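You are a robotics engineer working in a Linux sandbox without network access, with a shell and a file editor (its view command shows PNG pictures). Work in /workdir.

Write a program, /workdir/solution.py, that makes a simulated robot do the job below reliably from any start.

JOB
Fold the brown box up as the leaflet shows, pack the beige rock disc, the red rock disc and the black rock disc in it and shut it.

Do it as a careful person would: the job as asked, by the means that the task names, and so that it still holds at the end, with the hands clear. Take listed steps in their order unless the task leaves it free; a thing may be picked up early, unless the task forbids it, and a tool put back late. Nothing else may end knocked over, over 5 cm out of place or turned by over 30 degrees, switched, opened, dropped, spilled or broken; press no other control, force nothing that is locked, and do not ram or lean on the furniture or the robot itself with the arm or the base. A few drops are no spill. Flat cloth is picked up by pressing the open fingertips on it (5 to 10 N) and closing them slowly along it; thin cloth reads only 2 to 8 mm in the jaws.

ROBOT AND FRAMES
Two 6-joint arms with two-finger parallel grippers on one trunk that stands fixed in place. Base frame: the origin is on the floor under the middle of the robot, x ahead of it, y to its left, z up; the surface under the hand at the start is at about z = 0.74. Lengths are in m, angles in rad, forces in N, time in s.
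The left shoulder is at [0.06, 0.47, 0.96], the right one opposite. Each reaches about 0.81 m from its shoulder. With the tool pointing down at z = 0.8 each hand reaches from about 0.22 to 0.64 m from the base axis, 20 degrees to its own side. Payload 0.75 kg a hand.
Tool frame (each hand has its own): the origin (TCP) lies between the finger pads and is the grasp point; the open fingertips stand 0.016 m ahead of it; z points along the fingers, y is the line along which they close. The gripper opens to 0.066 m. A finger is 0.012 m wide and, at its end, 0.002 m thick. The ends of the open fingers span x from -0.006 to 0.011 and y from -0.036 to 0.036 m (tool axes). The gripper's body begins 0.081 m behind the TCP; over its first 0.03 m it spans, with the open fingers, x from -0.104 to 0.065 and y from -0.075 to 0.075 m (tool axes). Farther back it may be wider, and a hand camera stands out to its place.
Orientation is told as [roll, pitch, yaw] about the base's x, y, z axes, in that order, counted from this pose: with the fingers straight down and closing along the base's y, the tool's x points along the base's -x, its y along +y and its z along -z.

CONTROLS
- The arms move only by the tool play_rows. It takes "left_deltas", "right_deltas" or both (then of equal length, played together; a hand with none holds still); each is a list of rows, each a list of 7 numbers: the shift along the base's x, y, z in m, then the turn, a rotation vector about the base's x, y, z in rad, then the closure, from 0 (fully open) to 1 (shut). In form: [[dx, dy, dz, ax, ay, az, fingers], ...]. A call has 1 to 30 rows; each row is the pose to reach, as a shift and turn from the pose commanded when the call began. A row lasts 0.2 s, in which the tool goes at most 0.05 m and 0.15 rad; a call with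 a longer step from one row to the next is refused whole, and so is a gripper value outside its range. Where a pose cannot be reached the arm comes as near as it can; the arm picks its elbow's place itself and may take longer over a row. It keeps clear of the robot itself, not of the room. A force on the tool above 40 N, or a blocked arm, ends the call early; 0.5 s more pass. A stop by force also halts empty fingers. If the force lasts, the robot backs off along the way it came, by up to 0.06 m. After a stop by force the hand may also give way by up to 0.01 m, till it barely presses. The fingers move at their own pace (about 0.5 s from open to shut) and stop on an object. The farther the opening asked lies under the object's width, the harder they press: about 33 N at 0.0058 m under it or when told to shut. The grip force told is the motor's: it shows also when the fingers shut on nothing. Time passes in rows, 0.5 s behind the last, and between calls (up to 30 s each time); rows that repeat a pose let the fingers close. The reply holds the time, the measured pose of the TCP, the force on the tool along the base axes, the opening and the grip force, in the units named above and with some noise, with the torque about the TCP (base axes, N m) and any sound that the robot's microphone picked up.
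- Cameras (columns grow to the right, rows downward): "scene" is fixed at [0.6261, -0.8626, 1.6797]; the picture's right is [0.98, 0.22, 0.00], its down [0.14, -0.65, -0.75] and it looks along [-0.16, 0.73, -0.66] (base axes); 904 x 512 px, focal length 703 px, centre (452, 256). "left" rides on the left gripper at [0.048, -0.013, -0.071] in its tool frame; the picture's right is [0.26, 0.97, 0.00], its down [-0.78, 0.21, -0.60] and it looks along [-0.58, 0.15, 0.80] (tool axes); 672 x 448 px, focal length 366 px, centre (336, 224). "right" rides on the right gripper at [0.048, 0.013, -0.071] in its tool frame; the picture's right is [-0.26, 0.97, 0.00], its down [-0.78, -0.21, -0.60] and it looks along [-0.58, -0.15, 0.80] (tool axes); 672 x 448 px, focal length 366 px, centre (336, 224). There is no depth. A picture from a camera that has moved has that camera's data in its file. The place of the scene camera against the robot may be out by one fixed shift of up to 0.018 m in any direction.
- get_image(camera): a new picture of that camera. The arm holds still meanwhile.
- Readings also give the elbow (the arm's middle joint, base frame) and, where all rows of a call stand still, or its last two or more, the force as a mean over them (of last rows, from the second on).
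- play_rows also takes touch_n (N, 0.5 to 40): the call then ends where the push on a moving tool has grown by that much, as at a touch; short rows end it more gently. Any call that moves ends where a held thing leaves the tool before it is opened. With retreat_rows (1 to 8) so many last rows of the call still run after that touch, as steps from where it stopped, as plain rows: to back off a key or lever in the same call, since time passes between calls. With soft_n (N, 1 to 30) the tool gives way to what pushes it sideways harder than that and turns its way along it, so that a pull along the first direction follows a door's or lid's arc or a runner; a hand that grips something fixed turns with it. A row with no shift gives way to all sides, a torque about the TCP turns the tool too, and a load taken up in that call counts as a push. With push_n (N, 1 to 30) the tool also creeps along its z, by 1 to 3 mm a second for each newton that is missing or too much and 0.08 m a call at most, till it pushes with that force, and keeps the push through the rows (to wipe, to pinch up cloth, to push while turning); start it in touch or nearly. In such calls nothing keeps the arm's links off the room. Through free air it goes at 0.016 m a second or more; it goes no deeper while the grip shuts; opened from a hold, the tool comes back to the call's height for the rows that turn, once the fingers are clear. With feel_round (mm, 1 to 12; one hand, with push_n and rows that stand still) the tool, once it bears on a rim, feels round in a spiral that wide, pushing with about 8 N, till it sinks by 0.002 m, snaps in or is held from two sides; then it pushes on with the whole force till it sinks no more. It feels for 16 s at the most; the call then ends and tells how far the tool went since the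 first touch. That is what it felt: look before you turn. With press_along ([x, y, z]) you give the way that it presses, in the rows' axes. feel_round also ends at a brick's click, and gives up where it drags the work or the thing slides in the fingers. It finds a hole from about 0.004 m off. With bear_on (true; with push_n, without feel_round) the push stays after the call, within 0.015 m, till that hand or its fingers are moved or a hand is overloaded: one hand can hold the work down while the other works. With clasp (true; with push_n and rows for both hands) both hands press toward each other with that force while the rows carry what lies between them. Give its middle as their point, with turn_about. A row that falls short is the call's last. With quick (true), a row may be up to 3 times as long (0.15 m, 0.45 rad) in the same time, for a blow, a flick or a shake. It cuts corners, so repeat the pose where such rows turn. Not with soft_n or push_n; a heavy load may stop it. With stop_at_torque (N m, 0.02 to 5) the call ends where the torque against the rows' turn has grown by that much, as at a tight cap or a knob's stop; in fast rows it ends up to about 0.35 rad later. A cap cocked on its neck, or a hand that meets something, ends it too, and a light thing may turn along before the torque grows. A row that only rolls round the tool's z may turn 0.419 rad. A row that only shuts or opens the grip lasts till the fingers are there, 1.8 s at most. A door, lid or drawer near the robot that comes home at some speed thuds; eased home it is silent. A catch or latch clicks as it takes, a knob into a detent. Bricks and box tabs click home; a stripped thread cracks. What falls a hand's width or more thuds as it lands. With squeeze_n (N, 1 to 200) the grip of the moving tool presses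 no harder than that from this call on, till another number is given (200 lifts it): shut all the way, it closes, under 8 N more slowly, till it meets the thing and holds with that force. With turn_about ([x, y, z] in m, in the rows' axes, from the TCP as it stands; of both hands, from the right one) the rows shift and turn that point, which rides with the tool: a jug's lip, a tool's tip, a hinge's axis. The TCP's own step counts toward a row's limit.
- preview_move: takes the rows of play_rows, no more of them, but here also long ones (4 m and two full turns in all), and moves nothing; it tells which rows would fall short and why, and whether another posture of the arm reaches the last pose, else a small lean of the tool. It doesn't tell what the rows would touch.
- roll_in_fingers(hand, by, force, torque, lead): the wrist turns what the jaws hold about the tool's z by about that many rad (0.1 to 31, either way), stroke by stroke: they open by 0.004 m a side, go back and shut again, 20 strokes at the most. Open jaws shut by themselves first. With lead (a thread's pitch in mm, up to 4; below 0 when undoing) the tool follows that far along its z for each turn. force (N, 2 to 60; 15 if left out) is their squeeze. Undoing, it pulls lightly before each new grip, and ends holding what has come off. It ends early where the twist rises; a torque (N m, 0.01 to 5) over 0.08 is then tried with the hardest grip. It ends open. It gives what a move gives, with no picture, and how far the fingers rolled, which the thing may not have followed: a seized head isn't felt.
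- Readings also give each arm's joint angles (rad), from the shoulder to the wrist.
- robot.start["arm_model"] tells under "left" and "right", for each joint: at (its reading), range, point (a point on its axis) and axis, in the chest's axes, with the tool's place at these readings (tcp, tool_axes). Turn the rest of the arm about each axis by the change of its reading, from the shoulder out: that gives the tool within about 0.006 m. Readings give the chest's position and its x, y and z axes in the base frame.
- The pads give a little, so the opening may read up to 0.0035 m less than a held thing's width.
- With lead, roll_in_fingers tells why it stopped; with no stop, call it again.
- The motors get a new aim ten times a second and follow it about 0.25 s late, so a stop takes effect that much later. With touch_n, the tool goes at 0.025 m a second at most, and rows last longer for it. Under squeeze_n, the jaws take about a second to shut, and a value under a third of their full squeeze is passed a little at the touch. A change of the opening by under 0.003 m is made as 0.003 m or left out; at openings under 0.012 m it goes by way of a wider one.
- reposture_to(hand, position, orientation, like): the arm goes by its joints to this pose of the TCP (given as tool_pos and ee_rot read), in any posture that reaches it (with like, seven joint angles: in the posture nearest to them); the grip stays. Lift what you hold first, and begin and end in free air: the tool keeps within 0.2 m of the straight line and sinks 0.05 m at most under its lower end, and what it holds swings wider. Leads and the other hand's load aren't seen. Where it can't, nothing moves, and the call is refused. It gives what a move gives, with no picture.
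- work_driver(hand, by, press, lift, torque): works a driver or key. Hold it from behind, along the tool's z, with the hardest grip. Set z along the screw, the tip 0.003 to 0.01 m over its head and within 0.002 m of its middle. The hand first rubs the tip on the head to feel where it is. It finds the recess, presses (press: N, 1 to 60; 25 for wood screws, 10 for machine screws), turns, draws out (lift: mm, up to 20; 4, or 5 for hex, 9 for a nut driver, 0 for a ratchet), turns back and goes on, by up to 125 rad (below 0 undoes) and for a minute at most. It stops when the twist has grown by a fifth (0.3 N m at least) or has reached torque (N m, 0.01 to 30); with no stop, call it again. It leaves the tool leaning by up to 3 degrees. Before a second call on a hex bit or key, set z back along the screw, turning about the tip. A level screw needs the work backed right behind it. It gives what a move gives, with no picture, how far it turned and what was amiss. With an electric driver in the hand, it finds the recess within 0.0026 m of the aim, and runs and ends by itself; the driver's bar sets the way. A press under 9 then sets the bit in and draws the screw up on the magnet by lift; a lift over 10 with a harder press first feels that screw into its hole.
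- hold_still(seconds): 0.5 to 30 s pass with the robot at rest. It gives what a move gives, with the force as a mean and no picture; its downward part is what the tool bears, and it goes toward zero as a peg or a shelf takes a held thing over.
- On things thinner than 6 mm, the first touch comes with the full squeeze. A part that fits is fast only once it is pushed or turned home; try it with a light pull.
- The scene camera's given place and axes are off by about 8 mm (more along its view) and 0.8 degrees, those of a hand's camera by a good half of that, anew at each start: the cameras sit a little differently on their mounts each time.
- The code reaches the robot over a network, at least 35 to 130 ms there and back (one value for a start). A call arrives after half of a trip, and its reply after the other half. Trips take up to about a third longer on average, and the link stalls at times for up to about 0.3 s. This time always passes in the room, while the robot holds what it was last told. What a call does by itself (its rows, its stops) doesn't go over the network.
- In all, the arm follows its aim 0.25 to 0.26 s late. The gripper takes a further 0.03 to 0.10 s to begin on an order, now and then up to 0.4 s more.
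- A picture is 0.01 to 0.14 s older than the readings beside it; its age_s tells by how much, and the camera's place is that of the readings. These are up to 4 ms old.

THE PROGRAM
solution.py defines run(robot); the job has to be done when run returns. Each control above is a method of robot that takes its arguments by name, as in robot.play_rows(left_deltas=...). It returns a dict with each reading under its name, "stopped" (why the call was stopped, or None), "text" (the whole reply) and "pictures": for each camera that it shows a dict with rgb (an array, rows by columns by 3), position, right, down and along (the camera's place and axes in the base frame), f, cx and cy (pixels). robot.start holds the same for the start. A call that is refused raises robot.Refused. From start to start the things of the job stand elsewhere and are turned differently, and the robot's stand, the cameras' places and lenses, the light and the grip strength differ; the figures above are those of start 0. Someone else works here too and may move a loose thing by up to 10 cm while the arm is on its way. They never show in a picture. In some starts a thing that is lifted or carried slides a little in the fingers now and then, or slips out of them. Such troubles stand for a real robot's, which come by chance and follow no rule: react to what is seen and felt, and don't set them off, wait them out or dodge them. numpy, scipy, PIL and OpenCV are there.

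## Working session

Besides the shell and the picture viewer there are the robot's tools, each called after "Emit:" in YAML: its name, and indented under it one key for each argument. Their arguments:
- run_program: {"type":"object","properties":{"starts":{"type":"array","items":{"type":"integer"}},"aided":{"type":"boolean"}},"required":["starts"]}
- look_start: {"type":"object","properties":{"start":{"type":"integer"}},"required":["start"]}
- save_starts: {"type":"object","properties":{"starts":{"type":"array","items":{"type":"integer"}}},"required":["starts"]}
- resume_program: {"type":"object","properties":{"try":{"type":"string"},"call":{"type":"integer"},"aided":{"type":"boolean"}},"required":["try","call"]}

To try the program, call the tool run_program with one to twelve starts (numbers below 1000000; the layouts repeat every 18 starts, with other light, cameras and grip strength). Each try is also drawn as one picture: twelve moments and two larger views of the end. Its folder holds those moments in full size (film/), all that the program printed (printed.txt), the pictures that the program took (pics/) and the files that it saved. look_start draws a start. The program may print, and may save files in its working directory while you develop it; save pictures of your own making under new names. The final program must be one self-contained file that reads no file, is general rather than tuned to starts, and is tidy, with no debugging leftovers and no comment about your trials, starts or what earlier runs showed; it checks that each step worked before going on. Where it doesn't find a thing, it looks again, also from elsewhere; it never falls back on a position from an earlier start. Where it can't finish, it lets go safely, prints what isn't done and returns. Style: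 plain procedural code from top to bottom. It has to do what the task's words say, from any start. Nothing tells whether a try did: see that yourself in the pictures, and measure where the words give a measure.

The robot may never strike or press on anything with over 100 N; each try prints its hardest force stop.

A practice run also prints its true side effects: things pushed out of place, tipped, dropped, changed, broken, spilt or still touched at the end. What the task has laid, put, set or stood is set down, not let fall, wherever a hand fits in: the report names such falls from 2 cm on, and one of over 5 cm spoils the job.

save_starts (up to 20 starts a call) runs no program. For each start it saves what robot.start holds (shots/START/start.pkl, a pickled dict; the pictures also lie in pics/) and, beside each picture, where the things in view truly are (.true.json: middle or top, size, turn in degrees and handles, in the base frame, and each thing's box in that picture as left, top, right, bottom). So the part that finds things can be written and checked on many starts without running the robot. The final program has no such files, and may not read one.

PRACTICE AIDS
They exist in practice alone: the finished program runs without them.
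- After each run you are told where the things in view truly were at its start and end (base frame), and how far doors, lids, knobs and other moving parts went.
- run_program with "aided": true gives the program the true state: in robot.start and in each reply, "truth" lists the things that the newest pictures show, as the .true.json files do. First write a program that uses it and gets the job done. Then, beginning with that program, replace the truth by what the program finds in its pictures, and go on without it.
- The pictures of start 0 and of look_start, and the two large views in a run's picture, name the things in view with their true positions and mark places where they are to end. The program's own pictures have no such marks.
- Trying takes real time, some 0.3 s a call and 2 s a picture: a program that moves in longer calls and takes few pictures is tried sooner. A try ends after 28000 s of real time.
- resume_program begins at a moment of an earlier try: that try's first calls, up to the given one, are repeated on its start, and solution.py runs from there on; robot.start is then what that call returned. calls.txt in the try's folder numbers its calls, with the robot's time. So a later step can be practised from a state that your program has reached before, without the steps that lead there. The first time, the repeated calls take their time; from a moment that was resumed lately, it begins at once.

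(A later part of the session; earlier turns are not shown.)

```bash
cd /workdir; sed -n 331,540p src/6_fold.py; cat src/4_look.py
```

```text
def hold_floor():
    hold('left', (-10, 24), [(-80, 25)], 34, 14)


def front_way():
    """The keys that take the inner wall down: if it is still flat, if it has sprung open again, or if it stands."""
    rolled = S['folds']['top'] + S['folds']['inner']
    if rolled < 45:
        return [(-190, 30, 45, 26), (-170, 20, 45, 0), (-140, 18, 47, 0), (-127, 30, 47, 0), (-130, 33.5, 46, 20),
                (-143, 21, 45, 55), (-133, 23, 45, 62), (-117, 26, 45, 64), (-100, 26, 45, 64), (-86, 23, 45, 64),
                (-75, 20, 43, 62), (-66.5, 12, 44, 59), (-62.8, 11, 38, 53), (-62.8, 11, 25, 45), (-62.8, 11, 14.5, 36)]
    if rolled < 150:
        return [(-130, 26, 45, 64), (-84, 26, 45, 64), (-66, 26, 45, 56), (-63, 21, 40, 46), (-63, 16, 25, 38),
                (-62.8, 11, 14.5, 34)]
    return [(-80, 62, 2, 56), (-80, 14, 2, 56)]


def roll_front():
    """One finger rolls the inner wall over the raised front, while the other stands the front up."""
    front_stroke(front_way() + [(-62.8, 11, 6.5, 26)], 12)
    if S['folds']['top'] + S['folds']['inner'] < 45:
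        wait(5)
        front_stroke([(-62.8, 11, 6.5, 26), (-67, 12, 2, 38, 3)], 200)
        front_stroke([(-67, 12, 2, 38, 3), (-67, 4, 0, 38, 10), (-62.5, 4, 0, 29, 6), (-62.5, 4, 0, 14, 4)])
    else:
        front_stroke([(-62.8, 11, 6.5, 26), (-62.8, 9, 2, 18)])
        front_stroke([(-62.8, 9, 2, 18), (-62.5, 7, 0, 11), (-62.5, 7, 0, 11), (-62.5, 4, 0, 14, 4)], 200)


def click_front():
    """Squeezes the inner wall's foot against the front, and draws it down until its tabs click into their slots."""
    for force in (13, 15, 17, 19):
        front_stroke([(-62.5, 4, 0, 14, 4), (-58, 4, 0, 0, 2)], 200)
        wait(1)
        if not 6 < opening('right') < 13:
            break
        front_stroke([(-62.5, 4, 0, 8), (-64.5, 5, 0, 15), (-64.5, 18, 0, 15, -3), (-62, 14, 0, 8), (-62, 9, 0, 8, force)], force)
        if S['clicks'] >= 2:
            break
    front_stroke([(-64, 9, 0, 14), (-80, 9, 0, 60), (-80, 9, 0, 60), (-80, 60, 0, 60)], 200)
    if S['clicks'] < 2:
        raise Trouble('the tabs did not click')


def fold_front():
    if S['clicks'] < 2:
        if S['folds']['front'] < 20:
            raise_front()
        else:
            settle('front')
            hold_floor()
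            travel('right', front_jaws(*front_way()[0])[:2], 56)
            trim('right')
        roll_front()
        click_front()
        park('left')
    S['folds'].update(dict.fromkeys(['left', 'right', 'left front ear', 'right front ear', 'front', 'top', 'inner'], 90))
    S['loose'] = []
    look(free=False)
    travel('right', front_jaws(-57, 58, 0, 0)[:2], 0, 60)
    trim('right')
    press('right', front_jaws(-57, 46, 0, 0)[:2], 15)
    lift('right', 20)


# ---------------------------------------------------------------- back wall, lid wings and flap

def on_wing(side, s, slant, back, lid, wing, up=0):
    name, sx = side + ' wing', -SIDE[side]
    z = np.array([-sx * sin(slant), -cos(slant), 0])
    return on_panel(name, {'back': back, 'lid': lid, name: wing}, np.array([sx * 109, 183, 0]) - z * up, z, [0, 0, s])


def roll_wing(side, s, slant, back, lid, start, goal):
    """Rolls a wing that is in the left hand's jaws, and lets it go."""
    rest = 0.55 * (goal - 11)
    drive({'left': [on_wing(side, s, slant, back, lid, a) for a, in blend([[start], [goal], [goal]], 7)]})
    wait(3)
    drive({'left': [on_wing(side, s, slant, back, lid, a) for a, in blend([[goal], [rest], [rest]], 8)]})
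    drive({'left': [row(on_wing(side, s, slant, back, lid, rest, up), 24) for up in (0, 0, 0, 10, 25, 45, 70, 90)]})
    look({side + ' wing': rest, 'back': back - 2, 'lid': lid - 8})


def take_front():
    travel('right', front_jaws(-72, 58, 0, 28)[:2], 28, 60)
    trim('right')
    move('right', front_jaws(-72, 12, 0, 28)[:2])
    if not 6 < grip('right', 25) < 12:
        raise Trouble('the front wall is not in the jaws')


def raise_lid():
    """Tips the box forward to get at the left wing, and by it folds the back wall and the lid; then rolls the wing."""
    bends = [(45, 0), (91, 0), (40, 65), (45, 30)]
    s, = choose('left', [(1,), (-1,)], lambda s: [swung(on_wing('left', s, 25, 0, 0, 0, up), -62.8, 45) for up in (45, 0)]
                + [on_wing('left', s, 25, *key) for key in blend([(*b, 0) for b in bends] + [(45, 30, 135), (45, 30, 65)], 10)])
    grasp, flat = tool('right'), on_wing('left', s, 25, 0, 0, 0)
    drive({'right': [swung(grasp, -62.8, a) for a, in blend([[0], [45], [45]], 4)]})
    travel('left', swung(on_wing('left', s, 25, 0, 0, 0, 45), -62.8, 45), 46, 250)
    trim('left')
    move('left', swung(flat, -62.8, 45))
    caught = 0.8 < grip('left', 25) < 9
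    tilts = [a for a, in blend([[45], [0], [0]], 3)]
    lowering = {'right': [swung(grasp, -62.8, a) for a in tilts] + [row(grasp, None, force) for force in (5, 10)]}
    if not caught:
        drive({'left': [row(swung(on_wing('left', s, 25, 0, 0, 0, up), -62.8, 45), 46) for up in (0, 0, 0, 20, 45)]})
        drive(lowering)
        raise Trouble('the left wing is not in the jaws')
    drive({**lowering, 'left': [swung(on_wing('left', s, 25, 45 - a, 0, 0), -62.8, a) for a in tilts]})
    for a, b, seconds in zip(bends, bends[1:], (4, 3, 0.5)):
        drive({'left': [on_wing('left', s, 25, *key, 0) for key in blend([a, b, b], 5)]})
        wait(seconds)
    roll_wing('left', s, 25, *bends[-1], 0, 135)


def take_wing(side):
    slant, goal = (25, 135) if side == 'left' else (10, 120)
    folds = S['folds']['back'], S['folds']['lid']
    start = S['folds'][side + ' wing']
    s, = choose('left', [(1,), (-1,)], lambda s: [on_wing(side, s, slant, *folds, *key)
                                                  for key in blend([(start, 50), (start, 0), (goal, 0), (65, 0), (65, 90)], 15)])
    travel('left', on_wing(side, s, slant, *folds, start, 45), 40, 185)
    trim('left')
    move('left', on_wing(side, s, slant, *folds, start))
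    if not 0.8 < grip('left', 25) < 9:
        raise Trouble(f'the {side} wing is not in the jaws')
    roll_wing(side, s, slant, *folds, start, goal)


def tuck_wing(side, goal):
    """With one finger behind the lid, the other draws the rolled wing on, nearly flat against the lid."""
    name, sx = side + ' wing', -SIDE[side]

    def jaws(x, inner, outer, s, psi, up=0):
        return row(on_panel('lid', S['folds'], [sx * (92.6 + x), 182 + up, (inner + outer) / 2],
                            [sx * sin(psi), -cos(psi), 0], [0, 0, s]), inner - outer)

    keys = [(20 + 34 * cos(S['folds'][name] - 5), 22, -14), (4, 25, -11), (-6, 25, -6), (-15, 22, -3), (-23, 15, -HALF),
            (-26, HALF - 31 * sin(goal) / cos(goal), -HALF)]
    back = [(-25, 12, -2), (-26, 20, -3), (-28, 30, -5), (-30, 42, -10)]
    way = choose('left', either_way(range(-10, 11, 5)),
                 lambda *way: [jaws(*key, *way, up) for key in (keys[0], keys[-1], back[-1]) for up in (0, 85)],
                 lambda s, psi: 0.03 * abs(psi))
    travel('left', jaws(*keys[0], *way, 40)[:2], 36, 185)
    trim('left')
    drive({'left': [jaws(*keys[0], *way, up) for up in (25, 10)] + [jaws(*key, *way) for key in blend(keys + keys[-1:] * 8, 5)]
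           + [jaws(*key, *way) for key in back] + [jaws(*back[-1], *way, up) for up in (0, 15, 35, 60, 85)]})
    look({name: 90})


def fold_wing(side):
    name, goal = side + ' wing', 168
    for _ in range(5):
        if S['folds'][name] < 45:
            take_wing(side)
        elif S['folds'][name] < 84:
            tuck_wing(side, goal)
            goal = 171
    if S['folds'][name] < 82:
        raise Trouble(f'the {name} does not stay in')


def roll_flap(goal):
    """Rolls the flap only so far that it will still spring against the front wall, which keeps the lid shut."""
    start = S['folds']['back'], S['folds']['lid'], S['folds']['flap']

    def pose(s, back, lid, flap, r=18):
        return on_panel('flap', {'back': back, 'lid': lid, 'flap': flap}, [-10, 218 + r, 0], [sin(15), -cos(15), 0], [0, 0, s])

    end = 24, 20, 0.55 * (goal - 14)
    keys = blend([start, (8, 3, 60), (8, 3, goal), (8, 3, goal), end, end], 5.5)
    s, = choose('left', [(1,), (-1,)], lambda s: [pose(s, *start, 63)] + [pose(s, *key) for key in keys] + [pose(s, *end, 68)])
    travel('left', pose(s, *start, 63), 40, 200)
    trim('left')
    move('left', pose(s, *start))
    if not 0.8 < grip('left', 25) < 9:
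        raise Trouble('the flap is not in the jaws')
    drive({'left': [pose(s, *key) for key in keys] + [row(pose(s, *end, r), 26) for r in (18, 18, 18, 28, 43, 68)]})
    look({'back': 18, 'lid': 22, 'flap': end[2]})


def fold_back():
    if S['folds']['left wing'] < 84:
        settle('front')
        take_front()
        if S['folds']['back'] + S['folds']['lid'] < 25:
            raise_lid()
        else:
            drive({'right': [row(S['aim']['right'], None, force) for force in (5, 10)]})
        fold_wing('left')
        lift('right', 70, 30)
        look()


def fold_lid():
    settle('lid')
    park('left')
    hold('right', (30, 4), [(112, 31)], 64, 20)
    fold_wing('right')
    for goal in (130, 135, 140):
        if S['folds']['flap'] < 52:
            roll_flap(goal)
    if S['folds']['flap'] < 52:
        raise Trouble('the flap does not stay bent')
    lift('right')
    park('left')


def angles(x):
    return dict(zip(HINGES, x[3:-6]))


def view(pic, x):
    p, R = camera(pic)
    return (p, R) if pic['name'] == 'scene' else (p + x[-6:-3], from_rotvec(x[-3:]) @ R)


def refine(pics, x, prior, spread, reaches):
    """Fits the box to pictures. x holds its place, its hinges' angles and a small shift and turn of the hand's camera."""
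    def residuals(x):
        frames = folded(angles(x))
        return np.concatenate([misfit(pic, view(pic, x), x[:3], frames, match) for pic, match in zip(pics, matches)]) / 2

    for reach in reaches:
        matches = [matched(pic, view(pic, x), x[:3], angles(x), reach) for pic in pics]
        x, information, _ = descend(residuals, x, prior, spread, 0.15 * reach + 0.1, 2)
    return x, np.sqrt(np.diag(np.linalg.inv(information + np.diag(spread ** -2.))))


def measure(pics, place, before, expected):
    """Finds the box near a place; some hinges have been worked on, and lie between their former and expected angles.

    Returns the share of its edges that agree with the pictures, its place, its folds and their doubts.
    """
    def votes(x):
        return np.hstack([agreement(pic, view(pic, x), x[:3], angles(x)) for pic in pics])

    def scan(x, k, low, high):
        return max((np.r_[x[:k], angle, x[k + 1:]] for angle in np.arange(low, high, 2.)),
                   key=lambda x: votes(x)[1].sum() - 0.15 * abs(x[k] - prior[k]))

    prior = np.r_[place, [expected.get(name, before[name]) for name in HINGES], np.zeros(6)]
    spread = np.r_[0.02, 0.02, 0.1, [10 if name in expected else 2 if name in S['loose'] else 0.01 for name in HINGES],
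                   [0.0015] * 3, [0.005] * 3]
    x, _ = refine(pics, prior, prior, spread, (14, 8, 4))
    for k, name in enumerate(HINGES, 3):
        if name in expected:
            x = scan(x, k, min(before[name], prior[k]) - 16, max(before[name], prior[k]) + 17)
            prior[k] = x[k]
    x, doubt = refine(pics, x, prior, spread, (6, 4, 2))
    for k, name in enumerate(HINGES, 3):
        panel, vote = votes(x)
        against = (vote[panel == NAMES.index(name)] < -0.5).sum()
        if name in S['loose'] and against > 5 and votes(other := scan(x, k, -30, 110))[1].sum() > vote.sum() + against:
            prior[k], spread[k] = other[k], 10
            x, doubt = refine(pics, other, prior, spread, (4, 2))
    vote = votes(x)[1]
    return vote.clip(0).sum() / (abs(vote).sum() + 10), x[:3], angles(x), angles(doubt)


def picture(name):
    shot = call('get_image', camera=name)['pictures'][name]
    return prepared(dict(shot, joints=None if name == 'scene' else joints(name)), name)


def vantage(hand, point, distance, yaw, roll, pitch):
    """Pose from which a hand's camera looks at a point."""
    R = from_rotvec(UP * yaw) @ Rotation.from_euler('xy', [roll, pitch]).as_matrix() @ DOWN
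    sight = unit([-0.422, 0.112 * SIDE[hand], 0.921])
    return point - R @ (sight * distance + [0.048, -0.013 * SIDE[hand], -0.071]), R


def card_points():
    return carried(EDGES[:, 0], EDGES[:, 1:4], folded(S['folds']))


def box_height():
    return card_points()[:, 2].max()


def clearance(poses, behind=0.05):
    """The least free space (mm) between the box and those parts of a hand that lie so far behind its fingertips."""
    card, balls = card_points(), BALLS[BALLS[:, 2] > behind]
    return min((np.linalg.norm(to_box(on_hand(pose, balls))[:, None] - card, axis=2) - balls[:, 3:] * 1e3).min()
               for pose in poses)


def overlook(hand, point, distance):
    """Takes a hand's camera to where it sees a point from above, if there is a way."""
    poses = [vantage(hand, point, distance, yaw, 0, pitch) for yaw in np.arange(-3, 3, 0.4) for pitch in (0, 0.2, 0.43)]
    for pose in sorted(poses, key=lambda pose: abs(inverse(hand, pose)[0] - joints(hand)).max() + pose[1][2, 2]):
        if room(hand, pose) > 1 and min(room(hand, p) for p in reachable_route(hand, pose, box_height() + 40)) > 0.3:
            return travel(hand, pose, OPEN, box_height() + 40)


def look(expected={}, free=True, others=()):
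    """Measures the box anew. If that leaves doubts, and the left hand is free, looks again from elsewhere.

    expected holds the angles that the last piece of work should have left; others are what else may have come of it.
    """
    def best(*starts):
        guesses = [(S['folds'], expected)] + [({**S['folds'], **other}, other) for other in others]
        return max((measure(pics, start, *guess) for start in starts for guess in guesses), key=lambda found: found[0])

    for attempt in range(bool(others), 3 if free else 1):
        if attempt == 1:
            overlook('left', from_box([0, 0.7 * max(box_height() - 50, 0), 0]), 0.22 + 0.0008 * box_height())
        if attempt == 2:
            park('left')
        pics = [picture('scene'), picture('left')]
        found = best(S['place'])
        if found[0] < 0.9:
            place = search_box(pics[0], np.degrees(S['place'][2]) + np.arange(-48, 49, 3))[1]
            found = max(found, best(found[1], place), key=lambda found: found[0])
        fit, place, folds, doubt = found
        if fit > 0.85 and (attempt or all(doubt[name] < 2.5 for name in expected if name not in ('front', 'top', 'inner'))):
            break
    if fit < 0.7:
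        raise Trouble('the box cannot be made out')
    S['place'], S['folds'] = place, folds


# ---------------------------------------------------------------- seeing the table and the discs

# For each piece of work: the panels that lie flat then, and where the box has to be for both arms to reach all of it.
# That is where a x + b y + c yaw + d > 0 (mm, degrees) for each of its (a, b, c, d); the sum is about the mm to spare.
WORK = {'first side': (NAMES, [(1, 0, -2.2, -412), (-0.66, 0.74, 0, 255), (0.6, -0.8, 0.6, -65), (1, 0, 0, -324)]),
        'ears': (NAMES, [(0.12, -0.23, 2.5, 103), (-0.66, 0.74, -0.39, 148), (1, -0.05, 0.16, -342),
                         (-0.71, 0.53, 1.2, 238), (0, 0, -2.6, -26), (0, -1, 0, 250)]),
        'front': ([name for name in NAMES if name not in HANDS and 'ear' not in name],
                  [(0.53, -0.03, 2.2, -91), (-0.47, -0.59, -1.72, 166), (0, 1, 0, -38), (0, 0, -2.6, -42)]),
        'lid': (['base', 'back', 'lid'],
                [(-0.42, -0.85, -0.8, 234), (-0.54, 0.28, 2.08, 224), (0.78, 0.62, -0.18, -285), (0, 0, -2.6, -42)])}
PLACE_UNITS = np.array([1e3, 1e3, 180 / np.pi])


def hulls(mask, least):
    """Fills out the patches of a map that are larger than so many cells."""
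    filled = np.zeros(mask.shape, np.uint8)
    patches = cv2.morphologyEx(mask.astype(np.uint8), cv2.MORPH_OPEN, np.ones((3, 3)))
    for contour in cv2.findContours(patches, cv2.RETR_EXTERNAL, cv2.CHAIN_APPROX_SIMPLE)[0]:
        if cv2.contourArea(contour) > least:
            cv2.fillPoly(filled, [cv2.convexHull(contour)], 1)
    return filled


def depth(mask):
    """How far (mm) each cell lies inside a mask; below 0 outside."""
    inside, outside = (cv2.distanceTransform(m, cv2.DIST_L2, 5) for m in (mask, 1 - mask))
    return (inside - outside) * MAP_CELL * 1e3


def map_table(pic):
    """Brings the maps of the table's top and of the other things on it up to date."""
    table, card, bright = (from_above(pic, pic[k]) for k in ('table', 'card', 'bright'))
    S['top'] = S['top'] | hulls((table > 0.5) | footprint(['base'], S['place']), 3000)
    S['things'] = hulls((table < 0.5) & ((S['things'] > 0) | (depth(S['top']) > 10) & (card < 0.5) & (bright > 0.9)), 100)


def spare(work, places):
    """By how many mm places for a piece of work are in reach, on the table and clear of other things."""
    def least(field, names):
        x, y = EDGES[np.isin(EDGES[:, 0], [NAMES.index(name) for name in names])][::2, 1:3].T * 1e-3
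        c, s = np.cos(places[:, 2:]), np.sin(places[:, 2:])
        spots = np.dstack([places[:, :1] + c * x - s * y, places[:, 1:2] + s * x + c * y])
        return sample(field, (spots - MAP_CORNER)[..., ::-1] / MAP_CELL).min(1)

    (flat, bounds), places = WORK[work], np.atleast_2d(places)
    reach = (np.c_[places * PLACE_UNITS, np.ones(len(places))] @ np.transpose(bounds)).min(1)
    return np.min([reach, least(depth(S['top']), ['base']) + 25, -least(depth(S['things']), flat) - 3], 0)


def has_handle():
    return max(S['folds'][side] for side in HANDS) > 50


def work_place(work):
    """The best place for a piece of work; the present one if it will do."""
    map_table(picture('scene'))
    places = np.vstack([S['place'], np.mgrid[290:411:5, 45:236:5, -40:-17:2].reshape(3, -1).T / PLACE_UNITS])
    if not has_handle():
        places[:, 2] = places[0, 2]
    margin, way = spare(work, places), np.linalg.norm((places - places[0]) * [1e3, 1e3, 150], axis=1)
    return places[np.argmax(np.minimum(margin, 24) - 0.02 * way + 14 * (way == 0))]


def spot_disc(pic, colour):
    """The middle of the foot of a disc of that colour; None if the picture shows none.

    From afar, card in the shade may pass for beige, so the scene camera is not asked about the box.
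    """
    blur, yellow = (0.3, 0.07) if pic['name'] == 'scene' else (1.5, 0.08)
    red, warm, bright = (cv2.GaussianBlur(pic[k], (0, 0), blur) for k in ('red', 'warm', 'bright'))
    mask = {'beige': (red > 0.25) & (red < 0.55) & (warm - 0.4 * red > yellow), 'red': (red > 0.45) & (warm < 0.15),
            'black': (red > 0.05) & (warm < -0.06) & (bright < 0.8)}[colour]
    if pic['name'] == 'scene':
        mask &= silhouette(pic, camera(pic), S['place'], folded(S['folds'])) == 0
    lettering = cv2.getStructuringElement(cv2.MORPH_ELLIPSE, (11, 11))
    levels = [cv2.morphologyEx(from_above(pic, mask, height, 2), cv2.MORPH_CLOSE, lettering) for height in (0.004, 0.022)]
    radius = np.hypot(*(np.indices((31, 31)) - 15)) * 2
    inside, around = radius < 21, (radius > 21) & (radius < 29)
    score = cv2.filter2D(np.minimum(*levels), -1, inside / inside.sum() - around / around.sum())
    cells = np.moveaxis(np.indices(score.shape), 0, -1) * MAP_CELL / 2 + MAP_CORNER
    score *= cv2.resize(S['top'], None, fx=2, fy=2) * (np.linalg.norm(cells - JOINT_POINTS[1, :2] * [1, -1], axis=2) < 0.8)
    if score.max() < 0.6:
        return None
    peak = (score > score.max() - 0.08) & (np.linalg.norm(cells - cells[score == score.max()][0], axis=2) < 0.01)
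    return np.r_[cells[peak].mean(0), TABLE + 0.004]
```

```bash
cd /workdir; cat dev/t2.py; echo ------; cat dev/x1.py; echo -----; cat dev/x4a.py; echo -----; cat dev/quiet.py; echo ----; cat dev/build.py; ls; ls runs 2>/dev/null | tail -30
```

```text
from lk import *
S.update(pickle.load(open('/workdir/runs/129_start201/states.pkl','rb'))[373])
def at_rim(s, y, z, tilt=20,x=40): return at([x, y, z], axes(lean(90, tilt), [s, 0, 0]))
for place in ((330,43,-24),(331,47,-20),(342,67,-23),(323,66,-24),(320,100,-24),(315,119,-27)):
    S['place']=np.array(place)/PLACE_UNITS; print(place, 'spare', (np.r_[place,1]@np.transpose(WORK['lid'][1])))
    S['aim']={h:PARK[h] for h in HANDS}
    r, = choose('right', [(1,), (-1,)], lambda s: [at_rim(s, -55, z, 35) for z in (47, 77)], lambda s: 0.5 * (at_rim(s, -55, 47, 35)[1][2, 0] > 0))
    back,lid=20,26; bent=min(lid+12,56)
    keys=blend([(back, lid, -40, 30, 12), (min(back + 15, 80), bent, -40, 30, 3), (80, bent - 2, -30, 27, 0),(90, bent, -22, 22, 0), (90, max(bent, 43), -22, 20, 0), (90, 56, -25, 22, 0)], 3)
    for s in (1,-1):
        g=lambda L,R: gap('left',L,R)*1e3
        print('   r',r,'s',s,'cost',0.5 * (box_axes()[:, 1] @ on_lid(s, *keys[-1])[1][:, 0] > 0),'res %.2f'%min(min(reserves('left',on_lid(s,*k))) for k in keys),'gap draw %.0f'%min(g(on_lid(s,*k),at_rim(r,-55,47,35)) for k in keys),
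          np.array([g(on_lid(s,90,56,-25,22),at_rim(r,-84,60,30)), g(on_lid(s,90,61,-35,24),at_rim(r,-84,60,20)),g(on_lid(s,90,61,-35,24),at_rim(r,-52,53)),g(on_lid(s,90,77,-35,26),at_rim(r,-52,53)),g(on_lid(s,90,77,-35,26),at_rim(r,-46,53))]),
          'reslate %.2f'%min(reserves('left',on_lid(s,90,90,-35,26))))
------
_drive=drive
def drive(paths,squeeze=None):
    _drive(paths,squeeze)
    who=traceback.extract_stack()[-2].name
    if D.get('verbose') and who in D['verbose']:
        for h in paths: note(h,'%s ff %.1f'%(who,S['reading'][h+'_finger_force']))
        if who in D.get('snap',()):
            for c in D.get('cams',('left',)): picture(c)
-----
D['resume']=('127_start204',380); D['first']=6; D['stop_after']=7
_choose=choose
def choose(*a,**k):
    w=_choose(*a,**k); print('   way',w); return w
-----
import builtins
_log=open('log.txt','w')
def print(*a,**k):
    k.pop('file',None); k.pop('flush',None)
    builtins.print(*a,**k,file=_log,flush=True); t=' '.join(map(str,a))
    if t.startswith(('Trouble','TROUBLE','END','Not done','The box')): builtins.print(D['n'],t[:150])
----
import glob,sys
src=''.join(open(f).read() for f in sorted(glob.glob('/workdir/src/[0-9]_*.py')))
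open('/workdir/dev/sol.py','w').write(src)
if len(sys.argv)>1:
    tail='' if sys.argv[1]=='final' else '\n\n'+open('/workdir/dev/tail.py').read()+'\n'+'\n'.join(sys.argv[2:])+'\n'
    open('/workdir/solution.py','w').write(src.rstrip('\n')+'\n'+tail)
dev
last.sh
pics
runs
shots
solution.py
src
start0
v
v.png
v2.png
121_start118
122_start118
123_start118
124_start118
125_start118
126_start118
127_start202
127_start204
127_start210
127_start214
127_start215
128_start204
129_start200
129_start201
129_start203
129_start205
129_start206
129_start207
129_start208
129_start209
130_start301
130_start302
130_start303
130_start306
130_start307
130_start308
130_start312
130_start313
130_start316
130_start322
```

```bash
cd /workdir; cat dev/tail.py; cat dev/lk.py; cd dev; python3 t2.py; cd ..; python3 dev/build.py dev "$(cat dev/quiet.py)"
```

```text
# ================= development tail =================
import pickle, copy, time, traceback, os
np.set_printoptions(precision=1, suppress=True, linewidth=230)
D = dict(n=0, looks=[], states={}, truth={}, shots=[], use_truth=False, resume=None, job=None, stop_after=None, first=0, depth=0, keep=True)
TRUE_NAMES = {'left side': 'left', 'right side': 'right', 'front wall': 'front', 'wall top': 'top', 'inner wall': 'inner',
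              'back wall': 'back', 'lid flap': 'flap', 'left lid wing': 'left wing', 'right lid wing': 'right wing'}
_call, _look, _run = call, look, run


def call(name, **arguments):
    D['n'] += 1
    try:
        reply = _call(name, **arguments)
    except S['robot'].Refused:
        D['n'] -= 1
        raise
    if name == 'get_image':
        for t in reply.get('truth') or []:
            D['truth'][t['name'] if t['name'] != 'rock disc' else 'disc %d' % len(D['truth'])] = t
        c = arguments['camera']; shot = reply['pictures'][c]
        D['shots'].append(dict({k: v for k, v in shot.items() if k != 'rgb'}, name=c, joints=None if c == 'scene' else joints(c),
                               png=cv2.imencode('.png', shot['rgb'])[1]))
    else:
        extra = [l for l in reply['text'].split('\n') if not l.startswith(('t:', 'left_', 'right_', 'chest', 'left joints', 'right joints', 'stops so far', 'stopped in'))]
        if reply['stopped'] or extra:
            print('      >>', D['n'], name, reply['stopped'], extra)
    return reply


def true_state():
    T = D['truth']
    folds = {TRUE_NAMES.get(k[10:], k[10:]): t['now'] for k, t in T.items() if 'now' in t and k.startswith('brown box ')}
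    pairs = [(p, T[n].get('pivot', T[n]['centre'])[:2]) for n, p in (('brown box', (0, 0)), ('brown box right side', (.0965, 0)), ('brown box left side', (-.0965, 0)),
             ('brown box front wall', (0, -.0615)), ('brown box back wall', (0, .0615))) if n in T]
    if len(pairs) < 3:
        return None, folds
    A, B = (np.array(v) for v in zip(*pairs)); a, b = A - A.mean(0), B - B.mean(0)
    y = np.arctan2((a[:, 0] * b[:, 1] - a[:, 1] * b[:, 0]).sum(), (a * b).sum())
    return np.r_[B.mean(0) - turn(UP, y)[:2, :2] @ A.mean(0), y], folds


def snapshot():
    return copy.deepcopy({k: ({a: b for a, b in v.items() if a not in ('pictures', 'truth')} if k == 'reading' else v) for k, v in S.items() if k != 'robot'})


def look(expected={}, *a, **k):
    before = snapshot(); D['truth'], D['shots'] = {}, []; t = time.process_time(); trouble = None
    try:
        _look(expected, *a, **k)
    except Trouble as e:
        trouble = e
    for c in ('scene', 'left') if D['use_truth'] else ():
        if not any(s['name'] == c for s in D['shots']):
            picture(c)
    place, folds = true_state()
    if D['keep']:
        D['looks'].append(dict(n=D['n'], by=sys_name(), state=before, expected=dict(expected), shots=D['shots'], place=place, folds=folds,
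                               discs=[t['centre'] for k, t in D['truth'].items() if k.startswith('disc ') and 'tray' not in k]))
    old = D.setdefault('folds', {}); shown = {n: '%.0f' % v + ('(%+.0f)' % (S['folds'][n] - v) if abs(S['folds'][n] - v) > 2.5 else '') for n, v in folds.items()
                                              if abs(v - old.get(n, 0)) > 1.5 or (abs(S['folds'][n] - v) > 8 and not D['use_truth'])}
    old.update({n: folds[n] for n in shown})
    k3 = np.array([1e3, 1e3, 57.3])
    print('    %d look' % D['n'], 'moved', (S['place'] if place is None or not D['use_truth'] else place) * k3 - before['place'] * k3,
          *(() if place is None or D['use_truth'] else ('err', (S['place'] - place) * k3)),
          ', '.join(n + ' ' + v for n, v in shown.items()) if folds else {n: round(S['folds'][n]) for n in expected}, 'cpu %.1f' % (time.process_time() - t), *[f for f in [D.pop('fits', [1])] if min(f) < 0.9])
    if D['use_truth']:
        S['folds'].update(folds)
        S['place'] = S['place'] if place is None else place
    elif trouble:
        raise trouble


def sys_name():
    return traceback.extract_stack()[-3].name


def traced(f):
    def g(*a, **k):
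        if f.__name__ not in ('drive',):
            D['states'][D['n']] = D['states'].get(D['n']) or snapshot()
        print('%d t=%.0f %s%s' % (D['n'], S['reading'].get('t', 0), f.__name__, tuple(np.round(x * [1, 1, 57.3 if f.__name__ in ('carry', 'drag') else 1], 3).tolist() if isinstance(x, np.ndarray) else x for x in a if not callable(x))), flush=True)
        return f(*a, **k)
    return g


for _n in D.get('traced', 'overlook drag hold carry bite_side crease_side roll_ear tuck_ear raise_front roll_front click_front take_front raise_lid take_wing tuck_wing roll_flap pack_disc withdraw'.split()):
    globals()[_n] = traced(globals()[_n])
STEPS = tuple((t, traced(f), *x) for t, f, *x in STEPS)


def note(hand, tag=''):
    w = opening(hand)
    print('      .', D['n'], tag, hand, tip(hand, w / 2), tip(hand, -w / 2), 'w %.1f' % w, 'F', np.array(S['reading'][hand + '_ft_force']) @ box_axes(),
          'err', (tool(hand)[0] - S['aim'][hand][0]) @ box_axes() * 1e3)


_grip, _press, _begin, _calibrate = grip, press, begin, calibrate


def grip(hand, force):
    w = _grip(hand, force); print('      grip %s %.1f' % (hand, w), (tool(hand)[0] - S['aim'][hand][0]) @ box_axes() * 1e3); return w


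def calibrate(pics):
    D['looks'].append(dict(n=D['n'], by='calibrate', state=snapshot(), shots=D['shots']))
    _calibrate(pics); place, _ = true_state()
    print('calibrated', {h: np.degrees(S['calibration'][h][:6]) for h in HANDS}, S['place'] * [1e3, 1e3, 57.3], '' if place is None else (S['place'] - place) * [1e3, 1e3, 57.3])


_spot, _measure = spot_disc, measure


def spot_disc(pic, colour):
    foot = _spot(pic, colour); T = [np.array(t['centre']) for k, t in D['truth'].items() if k.startswith('disc ') and 'tray' not in k and 'leaflet' not in k]
    print('      spot', colour, pic['name'], None if foot is None else (foot * 1e3, to_box(foot), min(((foot - t)[:2] * 1e3 for t in T[::-1]), key=np.linalg.norm, default=None)))
    return foot


def measure(*a):
    out = _measure(*a); D.setdefault('fits', []).append(round(float(out[0]), 2)); return out


def begin(robot):
    if not D['resume']:
        return _begin(robot)
    folder, D['n'] = D['resume']
    S.update(pickle.load(open('/workdir/runs/%s/states.pkl' % folder, 'rb'))[D['n']], robot=robot)


def run(robot):
    global STEPS
    STEPS = STEPS[D['first']:D['stop_after']]
    try:
        if D['job']:
            begin(robot); D['job']()
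        else:
            _run(robot)
    except Trouble as e:
        print('TROUBLE', e)
    except Exception:
        traceback.print_exc(file=__import__('sys').stdout)
    D['states'][D['n']] = snapshot()
    print('END calls', D['n'], 't', S['reading'].get('t'))
    pickle.dump(D['states'], open('states.pkl', 'wb')); pickle.dump(D['looks'], open('looks.pkl', 'wb'))
import sys,pickle,time,copy; sys.path.insert(0,'/workdir/dev')
import sol; from sol import *
np.set_printoptions(precision=1,suppress=True,linewidth=220)
import glob
def load(run):
    return pickle.load(open(glob.glob('/workdir/runs/%s*/looks.pkl'%run)[0],'rb'))
def restore(L):
    S.clear(); S.update(copy.deepcopy(L['state']))
def pics_of(L):
    return [prepared(dict(s,rgb=cv2.imdecode(s['png'],1)),s['name']) for s in L['shots']]
def overlay(pic,place,folds,color=(255,255,0),im=None,k=1):
    im=cv2.resize(pic['rgb'],None,fx=k,fy=k,interpolation=cv2.INTER_CUBIC) if im is None else im
    fr=folded(folds); cam=camera(pic)
    P=project(pic,cam,from_box(carried(EDGES[:,0],EDGES[:,1:4],fr),place))
    for p in P:
        if np.abs(p).max()<3000: cv2.circle(im,tuple(np.round((p+0.5)*k-0.5).astype(int).tolist()),0 if k<2 else 1,color,-1)
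    return im
def crop(pic,im,place,k=1,size=(330,260)):
    if pic['name']!='scene': return cv2.resize(im,(int(size[1]*k*1.5),size[1]*k),interpolation=cv2.INTER_AREA)
    c=project(pic,camera(pic),from_box([0,45,20],place))*k; w,h=size[0]*k,size[1]*k
    return cv2.getRectSubPix(im,(w,h),(round(c[0])+0.5,round(c[1])+0.5))
def sheet(rows,name):
    W=max(sum(i.shape[1] for i in r) for r in rows)
    cv2.imwrite('/workdir/'+name,np.vstack([np.pad(np.hstack(r),((0,0),(0,W-sum(i.shape[1] for i in r)),(0,0))) for r in rows])[...,::-1])
if __name__=='__main__':
    Ls=load(sys.argv[1]); ns=[int(a) for a in sys.argv[2:]]; tiles=[]
    for L in Ls:
        if L['by']=='calibrate' or L['n'] not in ns: continue
        restore(L); folds={**S['folds'],**L['folds']}; place=S['place'] if L['place'] is None else L['place']
        for pic in pics_of(L):
            t=crop(pic,pic['rgb'].copy(),place); cv2.putText(t,str(L['n']),(3,15),0,0.5,(255,255,0)); tiles.append(t)
    sheet([tiles[i:i+4] for i in range(0,len(tiles),4)],'v.png')
(330, 43, -24) spare [78.   7.9  3.4 20.4]
   r -1 s 1 cost 0.5 res 5.01 gap draw 5 [  5.3   2.7  -4.8 -15.  -14.6] reslate 4.22
   r -1 s -1 cost 0.0 res 4.97 gap draw 16 [28.6 21.8  2.8  9.7  8.8] reslate 4.20
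(331, 47, -20) spare [71.  16.8  5.9 10. ]
   r -1 s 1 cost 0.5 res 4.73 gap draw 5 [  5.3   2.7  -4.8 -15.  -14.6] reslate 3.87
   r -1 s -1 cost 0.0 res 4.69 gap draw 16 [28.6 21.8  2.8  9.7  8.8] reslate 3.85
(342, 67, -23) spare [51.8 10.2 27.4 17.8]
   r -1 s 1 cost 0.5 res 4.97 gap draw 5 [  5.3   2.7  -4.8 -15.  -14.6] reslate 4.25
   r -1 s -1 cost 0.0 res 4.94 gap draw 16 [28.6 21.8  2.8  9.7  8.8] reslate 4.23
(323, 66, -24) spare [61.4 18.1 12.2 20.4]
   r -1 s 1 cost 0.5 res 4.80 gap draw 5 [  5.3   2.7  -4.8 -15.  -14.6] reslate 4.09
   r -1 s -1 cost 0.0 res 4.77 gap draw 16 [28.6 21.8  2.8  9.7  8.8] reslate 4.07
(320, 100, -24) spare [33.8 29.3 30.9 20.4]
   r -1 s 1 cost 0.5 res 4.65 gap draw 5 [  5.3   2.7  -4.8 -15.  -14.6] reslate 4.04
   r -1 s -1 cost 0.0 res 4.62 gap draw 16 [28.6 21.8  2.8  9.7  8.8] reslate 4.03
(315, 119, -27) spare [22.2 31.1 39.3 28.2]
   r -1 s 1 cost 0.5 res 4.74 gap draw 5 [  5.3   2.7  -4.8 -15.  -14.6] reslate 4.23
   r -1 s -1 cost 0.0 res 4.72 gap draw 16 [28.6 21.8  2.8  9.7  8.8] reslate 4.23
```

Emit:
run_program:
  starts: [302,316,308]
  aided: true

```text
start 302: the program ran to its end; ended at 928 s after 453 calls; force stops 0; side effects: none; picture: runs/131_start302/film.png
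truly, at the start (base frame, m): brown box middle [0.313, 0.075, 0.741], turned -62.0 degrees; rock disc middle [0.487, -0.065, 0.753], turned -168.0 degrees; brown box inside top [0.314, 0.076, 0.743], turned -62.0 degrees; rock disc middle [0.524, -0.136, 0.753], turned -153.0 degrees; rock disc middle [0.56, -0.207, 0.753], turned -138.0 degrees; brown box right front ear middle [0.294, -0.069, 0.741], turned to -0.0 degrees (shut 90.0, open 0.0); brown box front wall middle [0.24, 0.036, 0.741], turned to -0.0 degrees (shut 90.0, open 0.0); disc tray middle [0.524, -0.136, 0.744], turned -153.0 degrees; brown box right side middle [0.369, -0.029, 0.741], turned to 0.0 degrees (shut 90.0, open 0.0); brown box wall top middle [0.218, 0.024, 0.741], turned to -0.0 degrees (shut 90.0, open 0.0); brown box inner wall middle [0.196, 0.012, 0.741], turned to -0.0 degrees (shut 90.0, open 0.0); brown box back wall middle [0.386, 0.114, 0.741], turned to -0.0 degrees (shut 90.0, open 0.0); brown box left side middle [0.257, 0.179, 0.741], turned to 0.0 degrees (shut 90.0, open 0.0); brown box left front ear middle [0.182, 0.139, 0.741], turned to -0.0 degrees (shut 90.0, open 0.0); brown box left back ear middle [0.33, 0.218, 0.741], turned to 0.0 degrees (shut 90.0, open 0.0); brown box right back ear middle [0.441, 0.01, 0.741], turned to 0.0 degrees (shut 90.0, open 0.0)
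truly, at the end (base frame, m): brown box inside top [0.323, 0.095, 0.743], turned -24.0 degrees; brown box back wall middle [0.348, 0.151, 0.763], turned to 87.2 degrees (shut 90.0, open 0.0); brown box left lid wing middle [0.24, 0.136, 0.766], turned to 87.8 degrees (shut 90.0, open 0.0); brown box lid middle [0.325, 0.1, 0.782], turned to 95.3 degrees (shut 90.0, open 0.0); brown box left side middle [0.235, 0.133, 0.763], turned to 91.3 degrees (shut 90.0, open 0.0); disc box leaflet middle [0.656, 0.424, 0.873], turned -52.0 degrees; brown box wall top middle [0.298, 0.04, 0.784], turned to 90.8 degrees (shut 90.0, open 0.0); brown box right lid wing middle [0.408, 0.061, 0.766], turned to 89.2 degrees (shut 90.0, open 0.0); brown box lid flap middle [0.302, 0.048, 0.762], turned to 84.2 degrees (shut 90.0, open 0.0); brown box right side middle [0.41, 0.055, 0.763], turned to 89.8 degrees (shut 90.0, open 0.0); disc tray middle [0.526, -0.138, 0.744], turned -153.0 degrees; brown box inner wall middle [0.3, 0.044, 0.763], turned to 88.3 degrees (shut 90.0, open 0.0); brown box front wall middle [0.297, 0.037, 0.763], turned to 89.3 degrees (shut 90.0, open 0.0)
truly, parts that move: brown box right front ear turns from 90 (shut) to 0 (open) degrees: -0 at the start, -57.8 to 147.2 on the way, 89.6 at the end; brown box front wall turns from 90 (shut) to 0 (open) degrees: -0 at the start, -1.8 to 91.1 on the way, 89.3 at the end; brown box right side turns from 90 (shut) to 0 (open) degrees: 0 at the start, 0 to 156.9 on the way, 89.8 at the end; brown box wall top turns from 90 (shut) to 0 (open) degrees: -0 at the start, -0.2 to 98.3 on the way, 90.8 at the end; brown box inner wall turns from 90 (shut) to 0 (open) degrees: -0 at the start, -0 to 106.7 on the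 way, 88.3 at the end; brown box back wall turns from 90 (shut) to 0 (open) degrees: -0 at the start, -0.3 to 89.1 on the way, 87.2 at the end; brown box left side turns from 90 (shut) to 0 (open) degrees: 0 at the start, 0 to 152.6 on the way, 91.3 at the end; brown box left front ear turns from 90 (shut) to 0 (open) degrees: -0 at the start, -44.8 to 147.5 on the way, 89.6 at the end
453 The box is folded, packed and shut.
453 END calls 453 t 927.9

start 316: the program ran to its end; ended at 989 s after 517 calls; force stops 1, the hardest at 59 N; side effects: none; picture: runs/131_start316/film.png
truly, at the start (base frame, m): brown box middle [0.32, 0.101, 0.741], turned -53.0 degrees; rock disc middle [0.485, -0.111, 0.753], turned -156.0 degrees; brown box inside top [0.321, 0.102, 0.743], turned -53.0 degrees; rock disc middle [0.535, -0.174, 0.753], turned -141.0 degrees; rock disc middle [0.585, -0.236, 0.753], turned -126.0 degrees; brown box back wall middle [0.386, 0.151, 0.741], turned to -0.0 degrees (shut 90.0, open 0.0); brown box right side middle [0.391, 0.007, 0.741], turned to 0.0 degrees (shut 90.0, open 0.0); brown box front wall middle [0.253, 0.051, 0.741], turned to -0.0 degrees (shut 90.0, open 0.0); brown box right back ear middle [0.456, 0.057, 0.741], turned to 0.0 degrees (shut 90.0, open 0.0); brown box wall top middle [0.233, 0.037, 0.741], turned to -0.0 degrees (shut 90.0, open 0.0); brown box right front ear middle [0.322, -0.044, 0.741], turned to -0.0 degrees (shut 90.0, open 0.0); brown box inner wall middle [0.214, 0.022, 0.741], turned to 0.0 degrees (shut 90.0, open 0.0); brown box left side middle [0.249, 0.196, 0.741], turned to 0.0 degrees (shut 90.0, open 0.0); brown box lid middle [0.448, 0.198, 0.741], turned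 to -0.0 degrees (shut 90.0, open 0.0); brown box left back ear middle [0.315, 0.245, 0.741], turned to 0.0 degrees (shut 90.0, open 0.0); brown box left front ear middle [0.18, 0.145, 0.741], turned to -0.0 degrees (shut 90.0, open 0.0)
truly, at the end (base frame, m): brown box inside top [0.321, 0.103, 0.743], turned -25.0 degrees; brown box back wall middle [0.346, 0.159, 0.763], turned to 87.2 degrees (shut 90.0, open 0.0); brown box left lid wing middle [0.238, 0.145, 0.766], turned to 88.0 degrees (shut 90.0, open 0.0); brown box lid middle [0.323, 0.108, 0.782], turned to 95.4 degrees (shut 90.0, open 0.0); brown box left side middle [0.233, 0.142, 0.763], turned to 91.6 degrees (shut 90.0, open 0.0); disc tray middle [0.535, -0.173, 0.744], turned -141.0 degrees; brown box wall top middle [0.295, 0.049, 0.784], turned to 90.7 degrees (shut 90.0, open 0.0); brown box right lid wing middle [0.406, 0.068, 0.766], turned to 88.7 degrees (shut 90.0, open 0.0); brown box lid flap middle [0.299, 0.056, 0.762], turned to 84.1 degrees (shut 90.0, open 0.0); brown box right side middle [0.408, 0.061, 0.763], turned to 89.8 degrees (shut 90.0, open 0.0); brown box inner wall middle [0.297, 0.052, 0.763], turned to 88.4 degrees (shut 90.0, open 0.0); brown box front wall middle [0.294, 0.046, 0.763], turned to 89.3 degrees (shut 90.0, open 0.0)
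truly, parts that move: brown box back wall turns from 90 (shut) to 0 (open) degrees: -0 at the start, -0.3 to 88.4 on the way, 87.2 at the end; brown box right side turns from 90 (shut) to 0 (open) degrees: 0 at the start, 0 to 161 on the way, 89.8 at the end; brown box front wall turns from 90 (shut) to 0 (open) degrees: -0 at the start, -2.9 to 90.9 on the way, 89.3 at the end; brown box right back ear turns from 90 (shut) to 0 (open) degrees: 0 at the start, -72 to 148.7 on the way, 89.3 at the end; brown box wall top turns from 90 (shut) to 0 (open) degrees: -0 at the start, -0.2 to 91 on the way, 90.7 at the end; brown box right front ear turns from 90 (shut) to 0 (open) degrees: -0 at the start, -71.6 to 141.7 on the way, 89.6 at the end; brown box inner wall turns from 90 (shut) to 0 (open) degrees: 0 at the start, 0 to 109 on the way, 88.4 at the end; brown box left side turns from 90 (shut) to 0 (open) degrees: 0 at the start, 0 to 154.2 on the way, 91.6 at the end
68 Trouble while folding the sides: stopped in row 3 (left hand): the force on the tool passed its limit at 59 N (the readings are from after the stop); 
517 The box is folded, packed and shut.
517 END calls 517 t 988.5

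start 308: the program ran to its end; ended at 1222 s after 584 calls; force stops 0; side effects: none; picture: runs/131_start308/film.png
truly, at the start (base frame, m): brown box middle [0.321, 0.18, 0.741], turned -48.0 degrees; rock disc middle [0.471, -0.029, 0.753], turned -138.0 degrees; brown box inside top [0.323, 0.181, 0.743], turned -48.0 degrees; rock disc middle [0.539, -0.072, 0.753], turned -123.0 degrees; rock disc middle [0.606, -0.115, 0.753], turned -108.0 degrees; brown box right front ear middle [0.337, 0.035, 0.741], turned to -0.0 degrees (shut 90.0, open 0.0); brown box right side middle [0.401, 0.092, 0.741], turned to 0.0 degrees (shut 90.0, open 0.0); brown box front wall middle [0.26, 0.124, 0.741], turned to -0.0 degrees (shut 90.0, open 0.0); disc tray middle [0.539, -0.072, 0.744], turned -123.0 degrees; brown box wall top middle [0.241, 0.107, 0.741], turned to -0.0 degrees (shut 90.0, open 0.0); brown box back wall middle [0.383, 0.236, 0.741], turned to -0.0 degrees (shut 90.0, open 0.0); brown box inner wall middle [0.223, 0.091, 0.741], turned to 0.0 degrees (shut 90.0, open 0.0); brown box right back ear middle [0.462, 0.147, 0.741], turned to 0.0 degrees (shut 90.0, open 0.0); brown box left side middle [0.242, 0.268, 0.741], turned to 0.0 degrees (shut 90.0, open 0.0); brown box left front ear middle [0.179, 0.21, 0.741], turned to -0.0 degrees (shut 90.0, open 0.0); brown box left back ear middle [0.304, 0.323, 0.741], turned to 0.0 degrees (shut 90.0, open 0.0)
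truly, at the end (base frame, m): brown box inside top [0.319, 0.097, 0.743], turned -23.0 degrees; brown box back wall middle [0.342, 0.153, 0.763], turned to 87.2 degrees (shut 90.0, open 0.0); brown box lid middle [0.321, 0.102, 0.783], turned to 94.7 degrees (shut 90.0, open 0.0); brown box left lid wing middle [0.236, 0.135, 0.767], turned to 92.4 degrees (shut 90.0, open 0.0); brown box left side middle [0.23, 0.132, 0.763], turned to 91.0 degrees (shut 90.0, open 0.0); brown box wall top middle [0.296, 0.041, 0.784], turned to 93.9 degrees (shut 90.0, open 0.0); brown box right lid wing middle [0.405, 0.065, 0.767], turned to 89.8 degrees (shut 90.0, open 0.0); brown box left front ear middle [0.232, 0.068, 0.763], turned to 89.6 degrees (shut 90.0, open 0.0); brown box lid flap middle [0.299, 0.049, 0.763], turned to 84.8 degrees (shut 90.0, open 0.0); brown box right side middle [0.408, 0.058, 0.763], turned to 89.8 degrees (shut 90.0, open 0.0); brown box inner wall middle [0.297, 0.045, 0.763], turned to 85.2 degrees (shut 90.0, open 0.0); disc box leaflet middle [0.706, 0.441, 0.873], turned -49.0 degrees; brown box front wall middle [0.295, 0.038, 0.763], turned to 89.3 degrees (shut 90.0, open 0.0)
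truly, parts that move: brown box right front ear turns from 90 (shut) to 0 (open) degrees: -0 at the start, -53.1 to 148.6 on the way, 89.5 at the end; brown box right side turns from 90 (shut) to 0 (open) degrees: 0 at the start, 0 to 155.5 on the way, 89.8 at the end; brown box front wall turns from 90 (shut) to 0 (open) degrees: -0 at the start, -2.7 to 91.1 on the way, 89.3 at the end; brown box wall top turns from 90 (shut) to 0 (open) degrees: -0 at the start, -0.2 to 98.3 on the way, 93.9 at the end; brown box back wall turns from 90 (shut) to 0 (open) degrees: -0 at the start, -0.4 to 90.6 on the way, 87.2 at the end; brown box inner wall turns from 90 (shut) to 0 (open) degrees: 0 at the start, 0 to 109 on the way, 85.2 at the end; brown box right back ear turns from 90 (shut) to 0 (open) degrees: 0 at the start, -53.5 to 157.2 on the way, 89.3 at the end; brown box left side turns from 90 (shut) to 0 (open) degrees: 0 at the start, 0 to 153.7 on the way, 91 at the end
285 Trouble while folding the front wall: the tabs did not click
313 Trouble while folding the front wall: the tabs did not click
343 Trouble while folding the front wall: the tabs did not click
371 Trouble while folding the front wall: the tabs did not click
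584 The box is folded, packed and shut.
584 END calls 584 t 1221.6
```

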